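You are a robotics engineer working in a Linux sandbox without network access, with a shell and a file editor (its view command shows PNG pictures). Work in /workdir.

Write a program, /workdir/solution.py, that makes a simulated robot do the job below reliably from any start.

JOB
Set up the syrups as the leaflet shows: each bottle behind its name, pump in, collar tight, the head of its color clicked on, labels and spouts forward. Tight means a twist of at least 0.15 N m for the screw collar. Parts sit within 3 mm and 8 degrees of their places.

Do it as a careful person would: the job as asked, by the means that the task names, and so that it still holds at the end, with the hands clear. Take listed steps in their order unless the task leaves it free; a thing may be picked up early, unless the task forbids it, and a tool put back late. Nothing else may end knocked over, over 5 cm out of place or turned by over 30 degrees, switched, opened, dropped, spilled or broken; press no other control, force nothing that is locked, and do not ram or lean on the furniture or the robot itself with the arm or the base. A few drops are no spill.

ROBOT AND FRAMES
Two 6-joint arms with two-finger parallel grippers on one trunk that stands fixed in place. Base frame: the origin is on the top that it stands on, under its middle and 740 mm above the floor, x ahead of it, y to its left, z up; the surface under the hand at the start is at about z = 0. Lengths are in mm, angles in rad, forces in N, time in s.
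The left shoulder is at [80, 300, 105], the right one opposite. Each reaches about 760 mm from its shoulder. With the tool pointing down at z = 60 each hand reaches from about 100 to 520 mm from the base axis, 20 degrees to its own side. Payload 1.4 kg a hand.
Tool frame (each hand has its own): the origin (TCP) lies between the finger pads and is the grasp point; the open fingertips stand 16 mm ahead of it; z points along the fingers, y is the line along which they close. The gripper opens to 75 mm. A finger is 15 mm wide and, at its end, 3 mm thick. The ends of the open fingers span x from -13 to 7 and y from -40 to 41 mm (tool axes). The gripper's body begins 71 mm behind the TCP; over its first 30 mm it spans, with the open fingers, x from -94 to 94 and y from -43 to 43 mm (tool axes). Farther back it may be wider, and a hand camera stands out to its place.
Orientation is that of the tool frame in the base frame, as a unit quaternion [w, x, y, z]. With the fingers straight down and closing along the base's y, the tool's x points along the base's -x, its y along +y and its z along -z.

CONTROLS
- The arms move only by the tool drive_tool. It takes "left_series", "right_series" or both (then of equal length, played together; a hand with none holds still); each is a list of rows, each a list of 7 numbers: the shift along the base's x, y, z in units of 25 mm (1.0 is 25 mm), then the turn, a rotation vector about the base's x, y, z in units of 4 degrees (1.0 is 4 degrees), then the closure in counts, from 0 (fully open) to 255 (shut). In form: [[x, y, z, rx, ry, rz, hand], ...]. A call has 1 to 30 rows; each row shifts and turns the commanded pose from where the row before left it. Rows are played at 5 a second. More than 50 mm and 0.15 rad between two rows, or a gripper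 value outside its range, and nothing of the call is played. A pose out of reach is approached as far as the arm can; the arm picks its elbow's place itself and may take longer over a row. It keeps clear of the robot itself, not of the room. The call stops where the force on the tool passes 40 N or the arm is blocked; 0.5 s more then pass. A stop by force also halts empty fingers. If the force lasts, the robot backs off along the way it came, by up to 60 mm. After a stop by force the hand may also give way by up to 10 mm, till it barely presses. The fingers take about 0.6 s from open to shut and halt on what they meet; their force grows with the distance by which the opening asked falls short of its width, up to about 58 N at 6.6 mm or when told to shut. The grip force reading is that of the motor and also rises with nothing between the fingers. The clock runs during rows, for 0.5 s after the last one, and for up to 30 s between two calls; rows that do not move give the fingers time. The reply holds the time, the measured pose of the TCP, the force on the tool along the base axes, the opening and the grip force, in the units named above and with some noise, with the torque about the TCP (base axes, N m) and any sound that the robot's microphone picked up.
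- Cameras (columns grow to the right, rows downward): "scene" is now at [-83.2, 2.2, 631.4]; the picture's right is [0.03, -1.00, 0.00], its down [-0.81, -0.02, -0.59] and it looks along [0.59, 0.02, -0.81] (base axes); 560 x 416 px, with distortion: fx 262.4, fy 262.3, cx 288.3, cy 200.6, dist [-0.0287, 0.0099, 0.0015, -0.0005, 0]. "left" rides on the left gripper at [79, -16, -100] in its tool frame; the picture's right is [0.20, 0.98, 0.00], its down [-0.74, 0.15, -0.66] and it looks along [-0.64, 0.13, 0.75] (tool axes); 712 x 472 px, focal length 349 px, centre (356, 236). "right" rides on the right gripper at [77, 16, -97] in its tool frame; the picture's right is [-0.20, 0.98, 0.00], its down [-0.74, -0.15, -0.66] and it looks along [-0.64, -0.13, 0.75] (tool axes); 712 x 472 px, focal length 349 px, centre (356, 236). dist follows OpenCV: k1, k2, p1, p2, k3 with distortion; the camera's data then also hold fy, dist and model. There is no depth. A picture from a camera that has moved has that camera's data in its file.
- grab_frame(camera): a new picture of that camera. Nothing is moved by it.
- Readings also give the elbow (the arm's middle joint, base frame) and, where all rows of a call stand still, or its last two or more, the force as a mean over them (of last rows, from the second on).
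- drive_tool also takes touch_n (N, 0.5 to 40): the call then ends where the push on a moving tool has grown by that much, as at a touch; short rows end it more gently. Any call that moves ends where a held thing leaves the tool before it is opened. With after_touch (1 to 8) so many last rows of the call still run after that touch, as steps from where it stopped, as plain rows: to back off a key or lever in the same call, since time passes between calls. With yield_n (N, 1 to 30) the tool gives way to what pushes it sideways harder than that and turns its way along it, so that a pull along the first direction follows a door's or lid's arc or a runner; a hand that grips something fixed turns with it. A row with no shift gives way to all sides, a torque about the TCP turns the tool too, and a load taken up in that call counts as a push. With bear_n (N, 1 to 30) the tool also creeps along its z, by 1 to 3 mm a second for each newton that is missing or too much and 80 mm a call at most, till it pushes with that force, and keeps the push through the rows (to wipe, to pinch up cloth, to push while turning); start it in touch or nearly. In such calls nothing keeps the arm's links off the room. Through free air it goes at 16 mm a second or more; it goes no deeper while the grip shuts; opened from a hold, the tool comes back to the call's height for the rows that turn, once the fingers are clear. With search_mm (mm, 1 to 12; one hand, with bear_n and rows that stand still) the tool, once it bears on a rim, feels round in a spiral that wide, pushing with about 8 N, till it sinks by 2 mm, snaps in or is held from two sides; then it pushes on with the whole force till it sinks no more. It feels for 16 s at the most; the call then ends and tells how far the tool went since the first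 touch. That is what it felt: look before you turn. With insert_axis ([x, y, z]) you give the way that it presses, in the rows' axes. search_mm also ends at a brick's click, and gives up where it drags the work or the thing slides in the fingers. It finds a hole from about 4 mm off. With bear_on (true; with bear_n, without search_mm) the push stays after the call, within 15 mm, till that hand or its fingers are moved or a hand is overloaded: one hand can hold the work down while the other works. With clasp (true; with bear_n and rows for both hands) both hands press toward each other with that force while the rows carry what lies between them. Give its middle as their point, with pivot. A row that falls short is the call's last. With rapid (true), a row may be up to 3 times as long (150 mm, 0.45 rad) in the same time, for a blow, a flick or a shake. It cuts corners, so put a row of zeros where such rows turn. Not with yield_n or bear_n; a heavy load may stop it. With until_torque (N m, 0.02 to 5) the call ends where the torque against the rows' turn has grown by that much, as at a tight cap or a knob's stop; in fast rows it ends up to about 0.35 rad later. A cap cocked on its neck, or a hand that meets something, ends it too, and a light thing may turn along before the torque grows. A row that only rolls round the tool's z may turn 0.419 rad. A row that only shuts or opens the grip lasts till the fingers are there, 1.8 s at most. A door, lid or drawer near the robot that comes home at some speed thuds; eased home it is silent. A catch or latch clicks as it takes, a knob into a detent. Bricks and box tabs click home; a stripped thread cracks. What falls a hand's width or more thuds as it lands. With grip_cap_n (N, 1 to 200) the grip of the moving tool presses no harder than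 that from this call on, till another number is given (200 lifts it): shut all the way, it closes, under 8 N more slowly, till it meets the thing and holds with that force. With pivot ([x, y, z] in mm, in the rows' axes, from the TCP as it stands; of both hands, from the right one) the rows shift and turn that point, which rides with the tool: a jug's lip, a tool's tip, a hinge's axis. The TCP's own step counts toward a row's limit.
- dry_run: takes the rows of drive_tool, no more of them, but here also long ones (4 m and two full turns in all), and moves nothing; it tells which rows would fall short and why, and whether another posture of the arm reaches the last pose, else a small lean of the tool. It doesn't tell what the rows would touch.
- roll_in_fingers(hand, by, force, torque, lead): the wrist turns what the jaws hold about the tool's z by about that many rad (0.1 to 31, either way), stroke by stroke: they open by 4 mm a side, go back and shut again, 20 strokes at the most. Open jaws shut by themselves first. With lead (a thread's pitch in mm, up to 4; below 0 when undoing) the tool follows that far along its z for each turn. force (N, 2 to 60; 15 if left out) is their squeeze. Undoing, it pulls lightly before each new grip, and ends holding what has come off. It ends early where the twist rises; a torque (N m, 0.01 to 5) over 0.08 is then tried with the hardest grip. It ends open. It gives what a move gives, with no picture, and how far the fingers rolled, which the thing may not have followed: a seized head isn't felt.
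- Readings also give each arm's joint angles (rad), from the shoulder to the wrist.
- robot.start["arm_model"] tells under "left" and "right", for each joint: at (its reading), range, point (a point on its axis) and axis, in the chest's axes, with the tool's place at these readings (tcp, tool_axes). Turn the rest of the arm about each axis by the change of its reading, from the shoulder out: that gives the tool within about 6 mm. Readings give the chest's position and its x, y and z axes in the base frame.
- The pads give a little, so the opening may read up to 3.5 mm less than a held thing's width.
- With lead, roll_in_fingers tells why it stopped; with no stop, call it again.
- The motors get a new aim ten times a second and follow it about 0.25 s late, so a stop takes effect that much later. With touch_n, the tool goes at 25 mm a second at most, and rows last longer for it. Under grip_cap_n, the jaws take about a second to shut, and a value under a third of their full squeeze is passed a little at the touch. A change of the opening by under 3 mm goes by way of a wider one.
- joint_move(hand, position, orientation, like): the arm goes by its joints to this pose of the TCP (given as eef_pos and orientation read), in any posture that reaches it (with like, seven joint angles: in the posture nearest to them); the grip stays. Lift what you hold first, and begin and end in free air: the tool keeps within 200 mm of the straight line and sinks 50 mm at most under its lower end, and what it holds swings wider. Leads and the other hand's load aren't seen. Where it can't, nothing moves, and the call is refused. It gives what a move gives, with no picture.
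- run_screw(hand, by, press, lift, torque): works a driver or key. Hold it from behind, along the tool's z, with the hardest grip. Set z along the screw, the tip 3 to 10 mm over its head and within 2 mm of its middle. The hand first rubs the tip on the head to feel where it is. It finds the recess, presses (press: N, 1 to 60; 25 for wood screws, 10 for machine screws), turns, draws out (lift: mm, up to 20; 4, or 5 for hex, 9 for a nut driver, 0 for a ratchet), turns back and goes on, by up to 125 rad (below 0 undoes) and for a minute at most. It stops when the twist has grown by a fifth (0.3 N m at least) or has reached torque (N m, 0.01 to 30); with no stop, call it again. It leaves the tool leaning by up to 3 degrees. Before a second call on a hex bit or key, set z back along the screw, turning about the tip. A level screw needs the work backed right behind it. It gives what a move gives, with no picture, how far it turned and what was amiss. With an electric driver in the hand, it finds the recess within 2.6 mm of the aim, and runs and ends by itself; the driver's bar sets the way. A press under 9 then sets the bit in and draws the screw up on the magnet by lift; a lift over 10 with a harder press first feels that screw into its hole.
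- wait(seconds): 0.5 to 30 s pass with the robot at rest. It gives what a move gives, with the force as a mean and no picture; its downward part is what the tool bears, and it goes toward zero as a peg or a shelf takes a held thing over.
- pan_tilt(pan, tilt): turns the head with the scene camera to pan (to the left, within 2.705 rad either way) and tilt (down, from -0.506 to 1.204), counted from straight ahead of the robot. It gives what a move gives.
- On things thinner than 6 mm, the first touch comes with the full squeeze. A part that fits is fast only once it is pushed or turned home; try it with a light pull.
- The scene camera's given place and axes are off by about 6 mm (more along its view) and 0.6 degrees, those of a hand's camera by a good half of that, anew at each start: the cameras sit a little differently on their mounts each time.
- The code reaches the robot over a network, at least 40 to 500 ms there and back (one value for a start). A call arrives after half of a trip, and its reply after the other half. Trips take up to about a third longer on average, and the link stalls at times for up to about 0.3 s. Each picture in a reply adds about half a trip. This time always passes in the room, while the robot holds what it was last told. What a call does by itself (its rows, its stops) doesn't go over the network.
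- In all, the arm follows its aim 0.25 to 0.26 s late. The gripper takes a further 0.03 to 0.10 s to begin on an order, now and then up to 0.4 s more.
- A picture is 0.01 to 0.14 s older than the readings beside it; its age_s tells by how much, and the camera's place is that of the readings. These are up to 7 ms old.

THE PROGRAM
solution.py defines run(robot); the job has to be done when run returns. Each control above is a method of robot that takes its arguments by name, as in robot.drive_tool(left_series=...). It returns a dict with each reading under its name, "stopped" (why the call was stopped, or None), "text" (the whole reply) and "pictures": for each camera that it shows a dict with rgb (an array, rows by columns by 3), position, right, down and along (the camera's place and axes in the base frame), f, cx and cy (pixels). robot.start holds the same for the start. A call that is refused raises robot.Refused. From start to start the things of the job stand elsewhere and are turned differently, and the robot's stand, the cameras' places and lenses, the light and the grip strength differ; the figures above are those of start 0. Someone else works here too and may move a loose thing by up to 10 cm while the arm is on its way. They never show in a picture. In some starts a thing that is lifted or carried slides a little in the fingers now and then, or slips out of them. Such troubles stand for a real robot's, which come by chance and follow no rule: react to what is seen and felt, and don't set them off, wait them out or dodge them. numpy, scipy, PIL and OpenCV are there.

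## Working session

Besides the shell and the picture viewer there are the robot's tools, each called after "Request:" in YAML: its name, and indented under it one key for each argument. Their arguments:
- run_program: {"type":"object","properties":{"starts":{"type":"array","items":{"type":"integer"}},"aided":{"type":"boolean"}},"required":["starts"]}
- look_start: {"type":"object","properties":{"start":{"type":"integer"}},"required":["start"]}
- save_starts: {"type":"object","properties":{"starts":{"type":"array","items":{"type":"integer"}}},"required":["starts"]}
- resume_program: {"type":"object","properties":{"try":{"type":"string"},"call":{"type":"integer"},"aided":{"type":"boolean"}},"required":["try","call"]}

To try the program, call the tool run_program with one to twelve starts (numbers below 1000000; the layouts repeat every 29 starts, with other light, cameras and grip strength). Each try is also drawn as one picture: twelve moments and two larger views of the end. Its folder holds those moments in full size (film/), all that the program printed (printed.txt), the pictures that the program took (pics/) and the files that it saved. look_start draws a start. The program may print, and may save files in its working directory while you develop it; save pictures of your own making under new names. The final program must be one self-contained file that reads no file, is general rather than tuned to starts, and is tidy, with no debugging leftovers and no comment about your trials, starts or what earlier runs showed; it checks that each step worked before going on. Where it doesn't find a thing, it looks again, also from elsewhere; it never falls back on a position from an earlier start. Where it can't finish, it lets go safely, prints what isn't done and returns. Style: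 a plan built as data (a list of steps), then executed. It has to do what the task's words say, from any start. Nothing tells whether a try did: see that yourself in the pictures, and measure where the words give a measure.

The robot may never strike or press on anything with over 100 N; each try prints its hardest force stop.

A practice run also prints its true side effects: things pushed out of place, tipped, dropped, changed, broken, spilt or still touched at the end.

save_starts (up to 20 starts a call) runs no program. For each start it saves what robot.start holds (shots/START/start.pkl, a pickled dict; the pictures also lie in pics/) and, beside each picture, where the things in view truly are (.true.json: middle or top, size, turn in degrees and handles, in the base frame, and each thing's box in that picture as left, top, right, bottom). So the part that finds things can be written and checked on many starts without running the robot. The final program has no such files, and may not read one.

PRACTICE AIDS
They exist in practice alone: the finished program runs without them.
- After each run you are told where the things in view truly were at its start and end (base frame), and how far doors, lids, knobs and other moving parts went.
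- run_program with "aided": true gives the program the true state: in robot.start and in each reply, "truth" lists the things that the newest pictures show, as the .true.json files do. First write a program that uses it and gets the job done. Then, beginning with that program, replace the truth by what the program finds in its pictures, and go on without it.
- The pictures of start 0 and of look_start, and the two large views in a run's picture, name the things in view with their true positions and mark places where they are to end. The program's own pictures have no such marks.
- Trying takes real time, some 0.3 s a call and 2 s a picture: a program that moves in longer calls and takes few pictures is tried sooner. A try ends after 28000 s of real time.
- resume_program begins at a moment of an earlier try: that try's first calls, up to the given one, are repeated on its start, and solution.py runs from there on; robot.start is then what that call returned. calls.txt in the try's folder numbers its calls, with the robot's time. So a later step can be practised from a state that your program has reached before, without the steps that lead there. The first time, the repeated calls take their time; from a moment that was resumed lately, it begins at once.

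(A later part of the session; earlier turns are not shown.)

```bash
cd /workdir; cat src/80_job.py
```

```text
# ----------------------------------------------------------------- the job

ROUGHLY, CLOSELY, WELL_ENOUGH = 12 * DEG, 3 * DEG, 5 * DEG     # how far a front may be off
TRIES = 5


def racked(world, flavour, *parts):
    """The bottle of a flavour, provided that it stands in its cup and has the parts named."""
    bottle = world.the("bottle", flavour)
    if bottle.host is not world.the("rack"):
        raise Failure(f"the {bottle} is not in its cup")
    for kind in parts:
        if not world.part_of(bottle, kind):
            raise Failure(f"the {bottle} has no {kind}")
    return bottle


def read_front(world, thing, bottle, low, high):
    """Look at a bottle between two heights, from ever other sides, until a thing's front is plain.

    Gives how far that is from facing forward, and the views."""
    empty_hands(world)
    views, front, expected = [], bottle.host.pose.yaw, thing.pose.yaw
    marks = column_marks(bottle.pose.p, low, high, BOTTLE_RADIUS)
    for count, angle in enumerate((38, 60, 15)):
        for arm in world.arms:
            if count:
                world.park(world.other(arm))
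            if world.aim_camera(arm, marks, world.with_riders(bottle), [front - arm.side * angle * DEG]):
                views.append(world.look(arm))
        confirm(world, bottle, views[-2:])
        doubt, off = world.find_front(thing, views), wrap(thing.pose.yaw - front)
        surprising = not count and abs(wrap(thing.pose.yaw - expected)) > 30 * DEG
        if doubt < 6 * DEG + 0.4 * abs(off) and not surprising:
            return off, views
    raise Failure(f"the front of the {thing} does not show")


def height_over_seat(world, part, views):
    """How much higher on its bottle a part shows than it should."""
    bottle = part.host
    seen = world.sighted([part], views, (2, 2, 4, 0, 0, 4))
    if seen is None:
        raise Missing(part)
    below = world.part_of(bottle, "collar") if part.kind == "head" else bottle
    base = world.sighted([below], views, (2, 2, 1.5, 0, 0, 0)) or below.pose
    return (seen.p - part.pose.p)[2] - (base.p - below.pose.p)[2]


def add_part(world, bottle, kind, flavour=""):
    if not world.part_of(bottle, kind):
        loose = [thing for thing in world.every(kind)
                 if thing.flavour == flavour and thing.host not in world.every("bottle")]
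        if not loose:
            raise Failure(f"no {kind} was found for the {bottle}")
        bring(world, loose, seat_site(bottle, kind))
        height_over_seat(world, world.part_of(bottle, kind), [world.look(arm) for arm in world.arms])


def free_cornered_parts(world):
    """Move into the open what would be hard to get at once the rack is full."""
    rack, later = world.the("rack"), copy(world)
    later.things = [thing for thing in world.things if thing.kind not in ("bottle", "pump")]
    later.fixed = world.fixed + [block.placed(cup_site(rack, slot).pose) for slot in range(4)
                                 for block in BLOCKS["bottle"] + [drum(COLLAR_RADIUS, 0, HEAD_SEAT)]]

    def grasps(thing, site):
        return np.isfinite(grasp_strains(later, thing, site)).sum()

    empty_hands(world)
    for thing in loose_parts(world):
        if grasps(thing, thing.site) < 4:
            move_away(world, thing, lambda site: norm(site.pose.p - rack.pose.p) > 260 and grasps(thing, site) > 40)


def stand_bottle(world, flavour):
    bottle, rack = world.the("bottle", flavour), world.the("rack")
    cup = cup_site(rack, rack.names.index(flavour))
    if bottle.host is not rack or norm(bottle.pose.p - cup.pose.p) > 20:
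        bring(world, [bottle], cup)
    confirm(world, bottle, [world.look(arm) for arm in world.arms])


def turn_bottle(world, bottle, angle):
    turned = turn(world, world.part_of(bottle, "collar") or bottle, angle)
    bottle.pose = bottle.pose.swung(turned, bottle.pose.p)


def face_label(world, flavour, limit):
    bottle = racked(world, flavour)
    for count in range(6):
        off, _ = read_front(world, bottle, bottle, 60, 110)
        if abs(off) < max(limit, WELL_ENOUGH * (count > 2)):
            return
        turn_bottle(world, bottle, -off)
    raise Failure("the label does not come to face forward")


def insert_pump(world, flavour):
    add_part(world, racked(world, flavour), "pump")


def slip_on_collar(world, flavour):
    add_part(world, racked(world, flavour, "pump"), "collar")


def room_to_twist(world, bottle, collar):
    """Move the small parts away that keep a hand from holding the bottle well. Gives the plan for the twist."""
    for count in range(5):
        plan = plan_twist(world, collar, -12)
        if plan and (plan[2] < -25 * DEG or count > 2):
            return plan
        loose = loose_parts(world)
        ideal = plan_twist(world, collar, -12, loose)
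        if ideal is None:
            break
        if plan and plan[2] <= ideal[2]:
            return plan
        swept = np.vstack([world.other(ideal[0]).spheres(pose) for pose in visit(ideal[3])])

        def distance(place):
            return sphere_distance(place.pose([(0, 0, 15), (-30, 0, 15)]), swept).min()

        move_away(world, min(loose, key=distance), lambda site: distance(site) > 110)
    raise Failure(f"the hands cannot both get at the {bottle}")


def tighten_collar(world, flavour):
    bottle = racked(world, flavour, "collar")
    collar = world.part_of(bottle, "collar")
    empty_hands(world)
    world.review()
    twist_on_bottle(world, bottle, room_to_twist(world, bottle, collar), partial(screw_down, collar))
    collar.local, bottle.sealed = standing(0, 0, COLLAR_TIGHT), True
    if height_over_seat(world, collar, [world.look(each) for each in world.arms]) > 3:
        raise Failure("the collar stopped short of its seat")


def click_on_head(world, flavour):
    bottle = racked(world, flavour, "collar")
    if not bottle.sealed:
        raise Failure(f"the collar of the {bottle} is not tight")
    add_part(world, bottle, "head", flavour)


def press_again(world, head):
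    strains = grasp_strains(world, head, head.site, lifted=False)
    cost, a, hold = best_transfer("head", strains, strains)
    if cost == np.inf:
        raise Failure(f"no hand can press the {head} down")
    arm = world.arms[a]
    close_on(world, arm, head, hold)
    press_home(arm, arm.pose, arm.link.snaps)
    arm.line(arm.pose, 4)
    let_go(arm, head)


def face_spout(world, flavour):
    """Bring the spout in line with the label, and both to the front."""
    bottle = racked(world, flavour, "collar", "head")
    head = world.part_of(bottle, "head")
    for _ in range(6):
        label, _ = read_front(world, bottle, bottle, 60, 110)
        spout, views = read_front(world, head, bottle, 165, 235)
        apart = wrap(label - spout)
        if height_over_seat(world, head, views) > 2.5:
            press_again(world, head)
        elif max(abs(label), abs(spout)) < WELL_ENOUGH:
            return
        elif abs(apart) < 1.4 * WELL_ENOUGH:
            turn_bottle(world, bottle, apart / 2 - label)
        elif plan := plan_twist(world, head, steps_for(apart)):
            twist_on_bottle(world, bottle, plan, partial(swivel, head, apart))
        else:
            head.pose = head.pose.swung(turn(world, head, apart / 2 - label), head.pose.p)
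    raise Failure("the head does not come to sit right")


@dataclass
class Step:
    stage: int          # the steps of one stage may be taken in any order
    text: str
    action: callable
    tries: int = 0
    needed: bool = True


STAGES = (("stand the {} bottle behind its name", stand_bottle),
          ("turn the {} label forward", partial(face_label, limit=ROUGHLY)),
          ("put a pump into the {} bottle", insert_pump),
          ("slip a collar over the {} pump", slip_on_collar),
          ("screw the {} collar tight", tighten_collar),
          ("bring the {} label back to the front", partial(face_label, limit=CLOSELY)),
          ("click the {} head on", click_on_head),
          ("see that the {} spout and label face forward", face_spout))


def make_plan():
    return [Step(0, "move cornered parts into the open", free_cornered_parts, needed=False)] + [
        Step(stage, text.format(flavour), partial(action, flavour=flavour))
        for stage, (text, action) in enumerate(STAGES, 1) for flavour in reversed(FLAVOURS)]


def draw_back(world, arm):
    """Take a hand off what it may touch: upward if it holds something, else back along its fingers."""
    space, held = world.space(arm), world.part_of(arm)
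    way, options = UP if held else -arm.pose.R[:, 2], []
    for distance in range(0, 160 if held else 70, 10):
        pose = arm.pose.shifted(distance * way)
        options.append((space.strain([pose], -99, 0) + 0.005 * distance, pose))
        if options[-1][0] > (np.inf if held else 2 * options[0][0] + 1):
            break
    best = min(options, key=lambda option: option[0])
    if best is not options[0]:
        arm.line(best[1], 10)


def recover(world, trouble):
    """After a failed step: open the empty hands, draw both back, and find what has gone missing."""
    missing = [trouble.thing] if isinstance(trouble, Missing) else []
    world.link.call("wait", seconds=1.0)
    for arm in world.arms:
        held = world.part_of(arm)
        if held and arm.opening < 3:
            held.hand_to(None)
            held.pose = standing(*held.pose.p, held.pose.yaw)
            missing.append(held)
        if not world.part_of(arm):
            arm.model.load = 0.0
            if arm.closure == 255:
                arm.open(np.clip(arm.opening + 18, 45, FULL_OPENING))
    for arm in sorted(world.arms, key=lambda arm: -arm.pose.p[2]):
        attempt(draw_back, world, arm)
    for thing in missing + [part for part in loose_parts(world) if part.moves > 1 and part not in missing]:
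        world.hunt(thing)


def execute(world, plan):
    """Take the steps in turn, a failed one again later in its stage. Gives those left undone."""
    undone = []
    while plan:
        step = plan.pop(0)
        step.tries += 1
        trouble = attempt(step.action, world)
        if trouble is None:
            print(f"Done: {step.text}.")
            continue
        print(f"Could not {step.text}: {trouble}.")
        mishap = attempt(recover, world, trouble)
        if mishap:
            print(f"Could not recover: {mishap}.")
        if step.tries == TRIES:
            undone.append(step)
        else:
            holding = any(world.part_of(arm) for arm in world.arms)
            plan.insert(0 if holding else sum(later.stage == step.stage for later in plan), step)
    return undone


def clear_hands(world):
    for arm in sorted(world.arms, key=lambda arm: world.part_of(arm) is None):
        for way_out in (set_aside, lay_down):
            trouble = world.part_of(arm) and attempt(way_out, world, arm)
            if trouble:
                attempt(recover, world, trouble)
        attempt(world.park, arm)


def run(robot):
    world, plan = World(robot), make_plan()
    trouble = attempt(world.survey)
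    if trouble:
        print(f"Could not survey the table: {trouble}.")
    undone = [step for step in (plan if trouble else execute(world, plan)) if step.needed]
    clear_hands(world)
    for step in undone:
        print(f"Not done: {step.text}.")
    if not undone:
        print("All four syrups are set up.")
```

```bash
cd /workdir; sed -n 1,330p src/70_handling.py
```

```text
# --------------------------------------------------------- choosing grasps

@dataclass(frozen=True)
class Grip:
    height: float       # of the TCP over the thing's foot
    width: float        # what the fingers read when they hold it
    tilts: range        # degrees
    depth: float        # how far the thing sinks into or over its host
    touch: float        # the push (N) at which it counts as having landed
    watched: tuple      # the heights over the table that have to be in sight as it goes in


@dataclass(frozen=True)
class Pinch:
    """How a thing is taken when it lies toppled."""
    heights: tuple      # over its foot, the best one first
    width: float
    tilt: float         # the best one against its axis, in degrees


GRIPS = {"bottle": Grip(142, 26.0, range(12, 72, 7), 28, 3.5, (40, 160)),
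         "pump": Grip(146, 12.5, range(42, 80, 6), 126, 2.0, (85, 260)),
         "collar": Grip(22, 34.0, range(-9, 50, 8), 51, 2.5, (110, 245)),
         "head": Grip(22, 24.0, range(-9, 50, 8), 12, 2.5, (165, 250))}
PINCHES = {"bottle": Pinch((82, 72, 62), 2 * BOTTLE_RADIUS, 62), "pump": Pinch((143, 108, 98, 60), 12.5, 66),
           "collar": Pinch((10,), 34.0, 6), "head": Pinch((5, 3, 1), 24.0, 6)}
HEADINGS = wrap(np.arange(0, 360, 10) * DEG)
FINGER_GAP, APPROACH, HOVER, OVERSHOOT = 23.0, 55.0, 10.0, 14.0
GRIP_FORCE = 45.0
STEM_SLIP = 23.0
LOW_TILTS, TABLE_BERTH = np.arange(-40, 51, 5) * DEG, 13.0
FINGERTIP_CORNERS = np.array(FINGER_PIECES[0], float)


def free_height(thing, host):
    """How high over its place a thing is free to move sideways."""
    return HOVER + (GRIPS[thing.kind].depth if host else 12)


def release_opening(arm, thing):
    return min(max(GRIPS[thing.kind].width, arm.opening) + FINGER_GAP, FULL_OPENING)


def grasp(kind, heading, tilt):
    """A tool pose in a thing's frame that has the thing in the middle of the pads."""
    return tool_pose(GRIPS[kind].height * UP - 3 * np.cos(tilt * DEG) * toward(heading), heading, tilt * DEG)


def visit(tool, rise=0.0):
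    """The poses that a hand passes as it comes to a grasp along its fingers and lifts from there."""
    lifts = np.linspace(rise + OVERSHOOT, 0, int(rise / 45) + 2)[:-1] if rise else ()
    return [tool] + [tool.shifted(z * UP) for z in lifts] + [backed(tool, d) for d in (APPROACH, APPROACH / 2)]


def grasp_strains(world, thing, site, lifted=True):
    """How hard it is to take or leave a thing at a site, by arm, tilt and heading."""
    grip = GRIPS[thing.kind]
    solids = world.solids([thing], thing.blocks(site.pose))
    strains = np.full((2, len(grip.tilts), len(HEADINGS)), np.inf)
    for a, arm in enumerate(world.arms):
        space = world.workspace(arm, solids, grip.width + FINGER_GAP)
        for (t, tilt), (h, heading) in itertools.product(enumerate(grip.tilts), enumerate(HEADINGS)):
            across_spout = abs(np.sin(heading)) * (thing.kind == "head")
            if across_spout < 0.7:
                poses = visit(site.pose @ grasp(thing.kind, heading, tilt), lifted * free_height(thing, site.host))
                strains[a, t, h] = space.strain(poses) + abs(tilt - 15) / 100 + 0.3 * across_spout
        strains[a] += ramp(-arm.side * site.pose.p[1], 0, 300)
    return strains


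def low_strain(arm, space, poses):
    """The strain of poses that begin close to the table, which the palm and the camera have to clear well."""
    strain = space.strain(poses)
    if strain < np.inf and (arm.spheres(poses[0])[2 * len(FINGER_SPHERES):] @ (0, 0, 1, -1)).min() < TABLE_BERTH:
        return np.inf
    return strain


def best_pinch(world, thing, pose):
    """The cost of the best way to take a thing that lies toppled in a pose, and its arm and hold."""
    pinch, options = PINCHES[thing.kind], []
    across = pose.R[:, 0] if thing.kind == "head" else np.cross(pose.R[:, 2], UP)
    headings = bearing(across) + vec(-90, 90) * DEG if norm(across) > 0.5 else HEADINGS[::2]
    for arm in world.arms:
        space = world.workspace(arm, world.solids([thing], thing.blocks(pose)), pinch.width + FINGER_GAP)
        for height, heading, tilt in itertools.product(pinch.heights, headings, LOW_TILTS):
            tool = tool_pose(pose(height * UP), heading, tilt) @ Pose(vec(1, 0, -6))
            tool = backed(tool, max(3.5 - tool(FINGERTIP_CORNERS)[:, 2].min(), 0) / np.cos(tilt))
            hold = pose.inverse() @ tool
            cost = abs(wrap(tilt_against(hold) - pinch.tilt * DEG)) / (12 * DEG) + (pinch.heights[0] - height) / 4
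            options.append((cost + low_strain(arm, space, visit(tool, free_height(thing, None))), arm, hold))
    return min(options, key=lambda option: option[0])


def best_release(world, arm, thing):
    """The tool pose for leaving a held thing on free table, as upright as can be; a long one flat unless it stands.

    What may not come to stand is left so that a next grasp does better."""
    space = world.workspace(arm, world.solids([thing]), release_opening(arm, thing), thing.blocks(thing.local))
    lowest, against = np.vstack([space.load[:, :3], FINGERTIP_CORNERS]), tilt_against(thing.local.inverse())
    flat = against - np.sign(against) * LYING * DEG
    ideal = flat if thing.kind == "pump" or thing.long and not 0 < against < 95 * DEG else against

    def landing(point, heading, tilt):
        tool = tool_pose(point, heading, tilt)
        return tool.shifted((3 - tool(lowest)[:, 2].min()) * UP)

    best, least, count = None, np.inf, 0
    spots = [spot for spot in free_spots(world, thing) if norm(spot.pose.p) > 220]
    for spot, heading in itertools.product(spots[:80:2], HEADINGS[::3]):
        for tilt in sorted([ideal, *LOW_TILTS], key=lambda tilt: abs(tilt - ideal))[:8]:
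            tool = landing(spot.pose.p, heading, tilt)
            fall, poses = tool(space.load[:, :3])[:, 2].min(), [tool, tool.shifted(30 * UP), backed(tool, APPROACH)]
            far = norm(spot.pose.p - thing.pose.p) / 600 + ramp(norm(spot.pose.p - arm.model.base), 450, 600) * 2
            cost = abs(tilt - ideal) / (8 * DEG) + fall / 4 + far + low_strain(arm, space, poses)
            if cost < least and abs(tilt - against) > 22 * DEG:
                lying = landing(spot.pose.p, heading, flat) @ thing.local
                cost, count = cost + min(best_pinch(world, thing, lying)[0], 20), count + 1
            if cost < least:
                best, least = tool, cost
            if cost < np.inf:
                break
        if count == 60:
            break
    return best


def turn_cost(kind, angle):
    """What it costs to leave a thing turned by an angle from how it should stand."""
    off = abs(wrap(angle))
    return np.where(off < 0.01, 0, {"head": np.inf, "bottle": 0.5 + 0.3 * off}.get(kind, 0))


def best_transfer(kind, takes, leaves):
    """The cost of the best grasp that suits two sites, and its arm, tilt and heading."""
    costs = takes[..., None] + leaves[..., None, :] + turn_cost(kind, HEADINGS - HEADINGS[:, None])
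    a, t, h, _ = np.unravel_index(costs.argmin(), costs.shape)
    return costs.min(), a, grasp(kind, HEADINGS[h], GRIPS[kind].tilts[t])


def free_spots(world, thing):
    """Roomy sites on the table, those first that are near the thing and easy to reach."""
    grid = np.mgrid[130:470:40, -480:481:40, 0:1].reshape(3, -1).T.astype(float)
    solids = world.solids([thing])
    room = np.minimum(solids.distance(grid + (0, 0, 10)), solids.distance(grid + (-25, 0, 10)))
    reach = np.min([abs(norm((grid - arm.model.base)[:, :2]) - 330) for arm in world.arms], 0)
    cost = 0.25 * norm(grid - thing.pose.p) + reach - 2 * np.minimum(room, 70)
    return [Site(None, standing(*grid[k])) for k in np.argsort(cost) if room[k] > 45]


def stopover(world, thing, takes, leaves, suits=lambda site: True):
    """A spot on the table from which a thing can be taken to its site, and the grasp to get it there."""
    options = []
    for spot in itertools.islice(filter(suits, free_spots(world, thing)), 30):
        there = grasp_strains(world, thing, spot)
        cost, a, hold = best_transfer(thing.kind, takes, there)
        cost += best_transfer(thing.kind, there, leaves)[0]
        if cost < np.inf:
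            options.append((cost, world.arms[a], hold, spot))
            if len(options) == 3:
                break
    if not options:
        raise Failure(f"no grasp takes the {thing} to its place")
    return min(options, key=lambda option: option[0])[1:]


def suited_site(world, arm, thing, site, any_yaw=False):
    """The site, turned as is best for the thing as the hand now holds it; or None."""
    space, options = world.workspace(arm, world.solids([thing]), release_opening(arm, thing)), []
    for angle in HEADINGS:
        turned = site.turned(angle)
        cost = 0.1 * abs(angle) if any_yaw else turn_cost(thing.kind, angle)
        if cost < np.inf:
            tool = turned.pose @ thing.local.inverse()
            options.append((cost + space.strain(visit(tool, free_height(thing, site.host)), -2, DEG), turned))
    cost, best = min(options, key=lambda option: option[0])
    return best if cost < np.inf else None


# ------------------------------------------------------- taking and leaving

def holds(arm, thing):
    return abs(arm.opening - GRIPS[thing.kind].width) < 5.5 or thing.toppled and arm.opening > 3


def confirm(world, thing, views):
    """A thing's pose as some fresh views show it. Fails if anything has been moved.

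    What lies toppled may show badly from close by; the grip will tell whether it is there."""
    if any([world.take_stock(view) for view in views]):
        raise Failure("things have been moved")
    base = thing.host if thing.host and thing.kind != "bottle" else thing
    group, before = world.with_riders(base), base.pose
    seen = world.sighted(group, views)
    if seen is None or norm(seen.p - before.p) > 10:
        if thing.toppled:
            return before
        raise Missing(base)
    pose = seen @ before.inverse() @ thing.pose
    if base.kind == "collar" and (end_for_end := right_way_round(seen, before, views)) is not seen:
        base.pose = end_for_end
        raise Failure("the collar lies the other way round")
    if base.host is None and not base.toppled:
        base.pose = standing(*seen.p[:2], 0, seen.yaw)
    return pose


def come_near(world, arm, tool, opening, rise=0.0):
    world.make_room(arm, visit(tool, rise))
    arm.open(opening)
    world.travel(arm, backed(tool, APPROACH))


def close_on(world, arm, thing, hold, rise=0.0):
    """Shut the fingers on a thing, looking before each move. Gives its pose in the tool frame."""
    width = (PINCHES if thing.toppled else GRIPS)[thing.kind].width
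    come_near(world, arm, thing.pose @ hold, width + FINGER_GAP, rise)
    for tolerance in (1.5, 1.0):
        seen = confirm(world, thing, [world.look(arm)])
        arm.settle(seen @ hold, tolerance, step=12)
    held = arm.pose.inverse() @ seen
    arm.shut(GRIP_FORCE)
    if not holds(arm, thing):
        let_go(arm, thing)
        raise Missing(thing)
    return held.shifted(held(GRIPS[thing.kind].height * UP) * (0, -1, 0))


def allow_for_slip(arm, thing):
    """A pump that slips may be caught again by its thin stem. It then hangs lower, so lift it."""
    if thing.kind == "pump" and arm.opening < 9.5 and norm(thing.local(GRIPS["pump"].height * UP)) < 12:
        thing.pose = thing.pose.shifted(-STEM_SLIP * UP)
        arm.shift(STEM_SLIP * UP, 12)


def take(world, arm, thing, hold):
    rise = free_height(thing, thing.host)
    thing.site, thing.balked = Site(arm, close_on(world, arm, thing, hold, rise)), False
    arm.model.load = 0.3 * (thing.kind == "bottle")
    arm.shift((rise + OVERSHOOT) * UP, 12)
    allow_for_slip(arm, thing)


def let_go(arm, thing):
    arm.open(release_opening(arm, thing))
    arm.line(backed(arm.aim, APPROACH), 12)


def measure_hold(world, arm, thing, views):
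    """Find how the thing now sits in the fingers, where it may have slid or swung."""
    frame = standing(*arm.pose.p, bearing(arm.pose.R[:, 1]) - np.pi / 2)
    solids, inner, fits = world.solids([thing]), frame.inverse() @ thing.pose, []
    for slide, sway in itertools.product((0, -6, 5), (0, 3, -3, 7, -7, 12, -12) if thing.long else (0, 10, -10)):
        guess = frame @ Pose(slide * UP, rot_y(sway * DEG)) @ inner
        spread = (2.5, 1.2, 2.5, 0.7, 2.0, 5 * thing.has_corners)
        fit = fit_shape(thing.shape, guess, spread, views, (8, 5, 3, 2), solids.hide, frame)
        fits.append((fit.worth * (1 - 0.005 * abs(slide) - 0.005 * abs(sway)), fit.pose))
    pose = max(fits, key=lambda entry: entry[0])[1]
    if presence(thing.shape, pose, views, solids)[0] > 0.2:
        thing.pose = pose


def measure_site(world, site, views):
    """The site's pose in the same views as the held thing, so that their errors cancel."""
    parts = [world.part_of(site.host, kind) for kind in ("collar", "pump")]
    group = [part for part in parts + [site.host] if part][:2]
    if site.host.kind != "bottle":
        group = world.with_riders(site.host)
    seen = world.sighted(group, views, (2.5, 2.5, 1.5, 0.2, 0.2, 1), (7, 5, 3, 2))
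    if seen is None and site.host.kind == "bottle":
        raise Missing(group[0])
    if seen is None:
        if world.review():
            raise Failure("things have been moved")
        return site.pose
    return standing(*(seen @ group[0].pose.inverse() @ site.pose).p, site.pose.yaw)


def line_up(world, arm, thing, site):
    """Bring the held thing straight over its site by both hands' cameras. Gives the pose to lower it to."""
    goal, rise = site.pose, free_height(thing, site.host)
    for extra in (10, 0, 0, 0):
        allow_for_slip(arm, thing)
        arm.settle(goal.shifted((rise + extra) * UP) @ thing.local.inverse(), 1.5 + extra / 4, thing.local.p,
                   height_tolerance=4)
        views = [world.look(each) for each in world.arms]
        if any([world.take_stock(view) for view in views]):
            raise Failure("things have been moved")
        measure_hold(world, arm, thing, views)
        if site.host:
            goal = measure_site(world, site, views)
        if not extra and norm((goal.p - thing.pose.p)[:2]) < 3 and thing.pose.lean < 3 * DEG:
            break
    arm.settle(goal.shifted(rise * UP) @ thing.local.inverse(), 1.0, thing.local.p, height_tolerance=4)
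    return goal


def steer(arm, tool, step):
    """Make one step, and take back part of any drift off the tool pose's upright line."""
    arm.play([arm.aim.nudged(step + arm.pose.gap_to(tool) * (0.6, 0.6, 0, 0.5, 0.5, 0.5))])


def lower(arm, thing, goal):
    """Lower the held thing until it lands. Gives how high over the goal that was."""
    tool, lags, shaken = goal @ thing.local.inverse(), [], 0
    while True:
        height = thing.pose.p[2] - goal.p[2]
        lags.append(arm.pose.p[2] - arm.aim.p[2])
        pressed = lags[-1] - np.percentile(lags, 35)
        if height < -8 or len(lags) > 70:
            return height
        if pressed < max(3.5, -GRIPS[thing.kind].touch * arm.give()[2]):
            steer(arm, tool, vec(0, 0, -7 if 58 < height < 118 else -3.5 if height > 5 else -2, 0, 0, 0))
        elif height < 3 + 4 * (thing.kind == "head") or shaken == 2:
            return height
        else:
            shaken += 1
            aim = arm.aim
            arm.play([aim.shifted(2 * shaken * toward(a)) for a in np.arange(9) * np.pi / 4] + [aim] * 2)


def press_home(arm, tool, snaps):
    """Press ever harder, straight down, until one more snap has been heard."""
    for _ in range(14):
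        if arm.link.snaps > snaps:
            break
        steer(arm, tool, 1.5 * arm.give())
    return arm.link.snaps > snaps
```

```bash
cd /workdir; sed -n 331,630p src/70_handling.py
```

```text
def column_marks(point, low, high, radius=16):
    return np.array([point * (1, 1, 0) + z * UP + radius * toward(a)
                     for z in np.linspace(low, high, 6) for a in np.arange(4) * np.pi / 2])


def put(world, arm, thing, site):
    """Take the held thing to a site, set it there under the other hand's eye, and let go."""
    grip, rise, helper = GRIPS[thing.kind], free_height(thing, site.host), world.other(arm)
    tool = site.pose @ thing.local.inverse()
    in_rack = site.host and site.host.kind != "stand"
    top = site.pose.p[2] + rise
    marks = column_marks(site.pose.p, *(grip.watched if in_rack else (top - 20, top + 0.7 * grip.height)))
    sideways = [bearing(side * tool.R[:, 1]) for side in (1, -1)]
    subjects = [thing] + (world.with_riders(site.host) if in_rack and thing.kind != "bottle" else [site.host])
    swept = np.vstack([arm.spheres(pose) for pose in visit(tool, rise)])
    crossing = arm.side * (arm.pose.p - site.pose.p)[1] < -CROSSING
    posted = not crossing and world.aim_camera(helper, marks, subjects, sideways, swept)
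    if world.take_stock(world.look(helper)) if posted else world.review():
        raise Failure("things have been moved")
    post = helper.aimed
    world.travel(arm, tool.shifted((rise + OVERSHOOT) * UP))
    if not posted or helper.aimed is not post:
        if not world.aim_camera(helper, marks, subjects, sideways, swept):
            world.make_room(arm, visit(tool, rise))
    for count in range(3):
        goal, snaps = line_up(world, arm, thing, site), arm.link.snaps
        height = lower(arm, thing, goal)
        if in_rack and thing.kind == "head":
            seated = height < 8.5 and press_home(arm, goal @ thing.local.inverse(), snaps)
        else:
            seated = -7 < height < (4 if site.host else 4 + 8 * count)
        if seated:
            break
        arm.line(arm.pose, 4)
        arm.line(goal.shifted(rise * UP) @ thing.local.inverse(), 8)
    else:
        thing.balked = True
        raise Failure(f"the {thing} did not go into its place")
    arm.line(arm.pose.shifted(-UP), 4)
    thing.hand_to(site.host)
    thing.pose, arm.model.load = standing(*site.pose.p, thing.pose.yaw), 0.0
    let_go(arm, thing)


def lay_down(world, arm):
    """Lower what a hand holds onto free table, by touch alone, and let go of it."""
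    thing = world.part_of(arm)
    tool = best_release(world, arm, thing)
    if tool is None:
        raise Failure(f"there is no place to leave the {thing}")
    world.make_room(arm, visit(tool))
    world.travel(arm, tool.shifted(30 * UP))
    arm.settle(tool.shifted(14 * UP), 2.0)
    lower(arm, thing, tool @ thing.local)
    arm.line(arm.pose.shifted(UP), 4)
    thing.hand_to(None)
    arm.model.load = 0.0
    let_go(arm, thing)


def set_aside(world, arm):
    """Leave what a hand holds in a safe place: a pump in the stand, anything else on the table."""
    thing = world.part_of(arm)
    sites = free_spots(world, thing)[:40]
    if thing.kind == "pump":
        sites = [site for site in world.seats_for(thing) if site.host.kind == "stand"]
    for site in sites:
        site = suited_site(world, arm, thing, site, any_yaw=True)
        if site:
            return put(world, arm, thing, site)
    lay_down(world, arm)
    world.hunt(thing)


def empty_hands(world):
    for arm in world.arms:
        if world.part_of(arm):
            set_aside(world, arm)


def move_away(world, thing, suits):
    takes = grasp_strains(world, thing, thing.site)
    arm, hold, spot = stopover(world, thing, takes, np.zeros(takes.shape), suits)
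    take(world, arm, thing, hold)
    put(world, arm, thing, suited_site(world, arm, thing, spot) or suited_site(world, arm, thing, spot, True) or spot)


def loose_parts(world):
    return [thing for thing in world.every("collar") + world.every("head") if not (thing.host or thing.toppled)]


def pick_up(world, thing):
    """Get a toppled thing back on its foot, in as many grasps as that takes; a pump stays in the hand."""
    def distance(place):
        return Solids(thing.blocks()).distance([place.pose(10 * UP)])[0]

    for _ in range(6):
        if not thing.toppled:
            return
        empty_hands(world)
        cost, arm, hold = best_pinch(world, thing, thing.pose)
        neighbours = [part for part in loose_parts(world) if distance(part) < 70]
        if cost < np.inf:
            take(world, arm, thing, hold)
            if thing.kind != "pump" or hold.p[2] < PUMP_FLANGE or not 0 < tilt_against(hold) < 83 * DEG:
                lay_down(world, arm)
                world.hunt(thing)
        elif neighbours:
            move_away(world, min(neighbours, key=distance), lambda site: distance(site) > 110)
        else:
            break
    raise Failure(f"the toppled {thing} cannot be set upright")


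def bring(world, things, site):
    """Bring the handiest of some like things to a site, by way of the table if one grasp won't do."""
    for _ in range(4):
        for held in things:
            suited = held.host in world.arms and not held.balked and suited_site(world, held.host, held, site)
            if suited:
                return put(world, held.host, held, suited)
        empty_hands(world)
        world.review()
        if things[0].kind == "head" and things[0].moves:
            world.hunt(things[0])
        upright = [thing for thing in things if not thing.toppled]
        if not upright:
            pick_up(world, things[0])
            continue
        leaves = grasp_strains(world, things[0], site)
        options = []
        for thing in upright:
            takes = grasp_strains(world, thing, thing.site)
            options.append((*best_transfer(thing.kind, takes, leaves), thing, takes))
        cost, a, hold, thing, takes = min(options, key=lambda option: (option[0], option[4].min()))
        if cost < np.inf:
            take(world, world.arms[a], thing, hold)
        elif thing.kind == "pump" or takes.min() + leaves.min() == np.inf:
            break
        else:
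            arm, hold, spot = stopover(world, thing, takes, leaves)
            take(world, arm, thing, hold)
            put(world, arm, thing, suited_site(world, arm, thing, spot) or spot)
    raise Failure(f"no hand can bring the {things[0]} to its place")


# ----------------------------------------------------------------- turning

FREE_THREAD, WHOLE_THREAD = 660 * DEG, 1250 * DEG     # a collar turns at least and at most so far
SPIN_GRIP, TWIST_GRIP, TIGHT_TWIST = 22.0, 35.0, 0.28
HOLD_OPENING, HOLD_APPROACH, TWIST_OPENING = 68.0, 42.0, 49.0
TWIST_DEPTH = 3.5       # how much deeper than for lifting a collar is gripped, as it will sink


def steps_for(angle):
    return int(np.sign(angle) * min(np.ceil(abs(angle) / (10 * DEG)), 14))


def best_sweep(strains, steps, worth, wanted=1):
    """In strains by (..., heading): the cheapest run of headings, each step of it being worth something.

    Gives its cost, the index of its first heading, and its signed number of steps."""
    worst, best = strains, (np.inf, None, 0)
    for count in range(1, abs(steps) + 1):
        signed = count * np.sign(steps)
        worst = np.maximum(worst, np.roll(strains, -signed, -1))
        cost = worst.min() - worth * count + 3 * max(wanted - count, 0)
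        if cost < best[0]:
            best = cost, np.unravel_index(worst.argmin(), worst.shape), signed
    return best


def swing(arm, goal, axis, opening=None, **options):
    """Turn the hand about an upright line to a goal, after setting its fingers to an opening."""
    aim = arm.aim
    angle = wrap(bearing(goal.R[:, 1]) - bearing(aim.R[:, 1]))
    rest = aim.gap_to(goal.swung(-angle, axis))
    rows = paced([aim.nudged(t * rest).swung(t * angle, axis) for t in np.linspace(0, 1, 21)], 12)
    pause = 2 * (opening is not None and arm.set_opening(opening))
    arm.play([aim] * pause + rows + rows[-1:], **options)


def turn(world, thing, angle):
    """Turn a thing where it stands, as far toward an angle as one grasp allows. Gives how far."""
    strains = grasp_strains(world, thing, thing.site, lifted=False)
    cost, index, steps = best_sweep(strains, steps_for(angle), 0.25)
    if cost == np.inf:
        raise Failure(f"no hand can turn the {thing}")
    arm, grip = world.arms[index[0]], GRIPS[thing.kind]
    close_on(world, arm, thing, grasp(thing.kind, HEADINGS[index[2]], grip.tilts[index[1]]))
    start, axis = arm.pose, thing.pose.p
    angle = np.clip(angle, -abs(steps) * 10 * DEG, abs(steps) * 10 * DEG)
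    world.make_room(arm, [pose for t in (0.3, 0.6, 1) for pose in visit(start.swung(t * angle, axis))], 15)
    swing(arm, arm.aim.swung(angle, axis), axis)
    arm.settle(start.swung(angle, axis), 2.0, tries=2)
    let_go(arm, thing)
    return angle


def plan_twist(world, part, steps, without=()):
    """How one hand can hold a bottle while the other turns a part on it, by so many steps of ten degrees.

    Gives the turning arm, its first grasp, the angle of a stroke, and the other hand's pose; or None."""
    bottle = part.host
    tilts, solids, front = GRIPS[part.kind].tilts, world.solids(without), bottle.host.pose.yaw
    site = Site(bottle, standing(0, 0, COLLAR_LOOSE - TWIST_DEPTH)) if part.kind == "collar" else part.site
    strains = grasp_strains(world, part, site, lifted=False)
    best, least = None, np.inf
    for a, arm in enumerate(world.arms):
        holder = world.other(arm)
        space = world.workspace(holder, solids, HOLD_OPENING)
        grasps = {(t, h): site.pose @ grasp(part.kind, HEADINGS[h], tilts[t])
                  for t, h in np.argwhere(strains[a] < np.inf)}
        bodies = {index: np.vstack([arm.spheres(pose, TWIST_OPENING) for pose in visit(tool)[:2]])
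                  for index, tool in grasps.items()}
        for heading, tilt, height in itertools.product(range(-96, 97, 8), (76, 83, 90, 95), (86, 101, 111)):
            hold = tool_pose(bottle.pose(height * UP), front + heading * DEG, tilt * DEG)
            hold = backed(hold, 2)
            strain = space.strain([hold, backed(hold, HOLD_APPROACH), backed(hold, HOLD_APPROACH / 2)])
            if strain == np.inf:
                continue
            spheres, beside = holder.spheres(hold, 54), strains[a].copy()
            for index, body in bodies.items():
                gap = arm_gaps(body, spheres).min()
                beside[index] += 4 * np.exp(-gap / 6) if gap > 9 else np.inf
            cost, index, stroke = best_sweep(beside, steps, 0.2, 3)
            if cost + strain < least:
                best, least = (arm, grasps[index], stroke * 10 * DEG, hold), cost + strain
    return best


def twist_on_bottle(world, bottle, plan, work):
    """Hold a bottle with one hand while the other does some work from its first grasp."""
    arm, first, stroke, hold = plan
    holder, planned = world.other(arm), bottle.pose.p
    world.make_room(holder, [hold])
    holder.open(HOLD_OPENING)
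    world.travel(holder, backed(hold, HOLD_APPROACH))
    holder.settle(hold.shifted(confirm(world, bottle, [world.look(holder)]).p - planned), 1.2, step=10)
    if abs(holder.shut(GRIP_FORCE) - 2 * BOTTLE_RADIUS) > 6:
        raise Missing(bottle)
    arm.open(TWIST_OPENING)
    world.travel(arm, backed(first, APPROACH), False)
    seen = world.sighted(world.with_riders(bottle), [world.look(each) for each in world.arms]) or bottle.pose
    first = first.shifted(np.clip(seen.p - planned, -6, 6) * (1, 1, 0))
    arm.settle(first, 1.5, step=12)
    work(arm, first, stroke)
    arm.line(backed(arm.aim, APPROACH), 12)
    world.make_room(holder, [backed(hold, HOLD_APPROACH)], 10)
    holder.open(HOLD_OPENING)
    holder.line(backed(holder.aim, HOLD_APPROACH), 12)


def swivel(head, angle, arm, first, stroke):
    """Turn a head on its stem, as far toward an angle as one stroke goes."""
    angle, axis = np.clip(angle, -abs(stroke), abs(stroke)), head.pose.p
    arm.shut(SPIN_GRIP)
    if not holds(arm, head):
        raise Missing(head)
    swing(arm, arm.aim.swung(angle, axis), axis)
    arm.settle(first.swung(angle, axis), 3.0, tries=1)
    arm.open(TWIST_OPENING)
    head.pose = head.pose.swung(angle, axis)


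def screw_down(collar, arm, first, stroke):
    """Spin a collar down in whole strokes, then in short steps until it takes a firm twist from two grips."""
    axis, lead, idle = collar.pose.p, arm.aim.p - arm.pose.p, []

    def twist(angle, force):
        swing(arm, first.swung(angle, axis).shifted(lead / 2), axis, 0, grip_cap_n=force)
        if not holds(arm, collar):
            raise Missing(collar)
        idle.append(arm.read("ft_torque")[2])
        return idle[-1] - np.clip(np.median(idle), 0.05, 0.2) > TIGHT_TWIST

    firm = False
    while collar.screwed < WHOLE_THREAD:
        was_firm, angle = firm, 0.0
        steps = [stroke] if collar.screwed - stroke < FREE_THREAD and not firm else (
            [-5 * DEG] * 5 if firm else [stroke / round(stroke / (-11 * DEG))] * round(stroke / (-11 * DEG)))
        for step in steps:
            angle, collar.screwed = angle + step, collar.screwed - step
            firm = twist(angle, SPIN_GRIP if step == stroke else TWIST_GRIP)
            if firm:
                break
        swing(arm, first.shifted(lead), axis, TWIST_OPENING)
        if firm and was_firm:
            return
        miss = first.p - arm.pose.p
        lead = np.clip(lead + 0.5 * miss, -6, 6)
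        if norm(miss) > 3.5:
            arm.line(first.shifted(lead))
    collar.screwed = FREE_THREAD
    raise Failure("the collar turns without getting tight")
```

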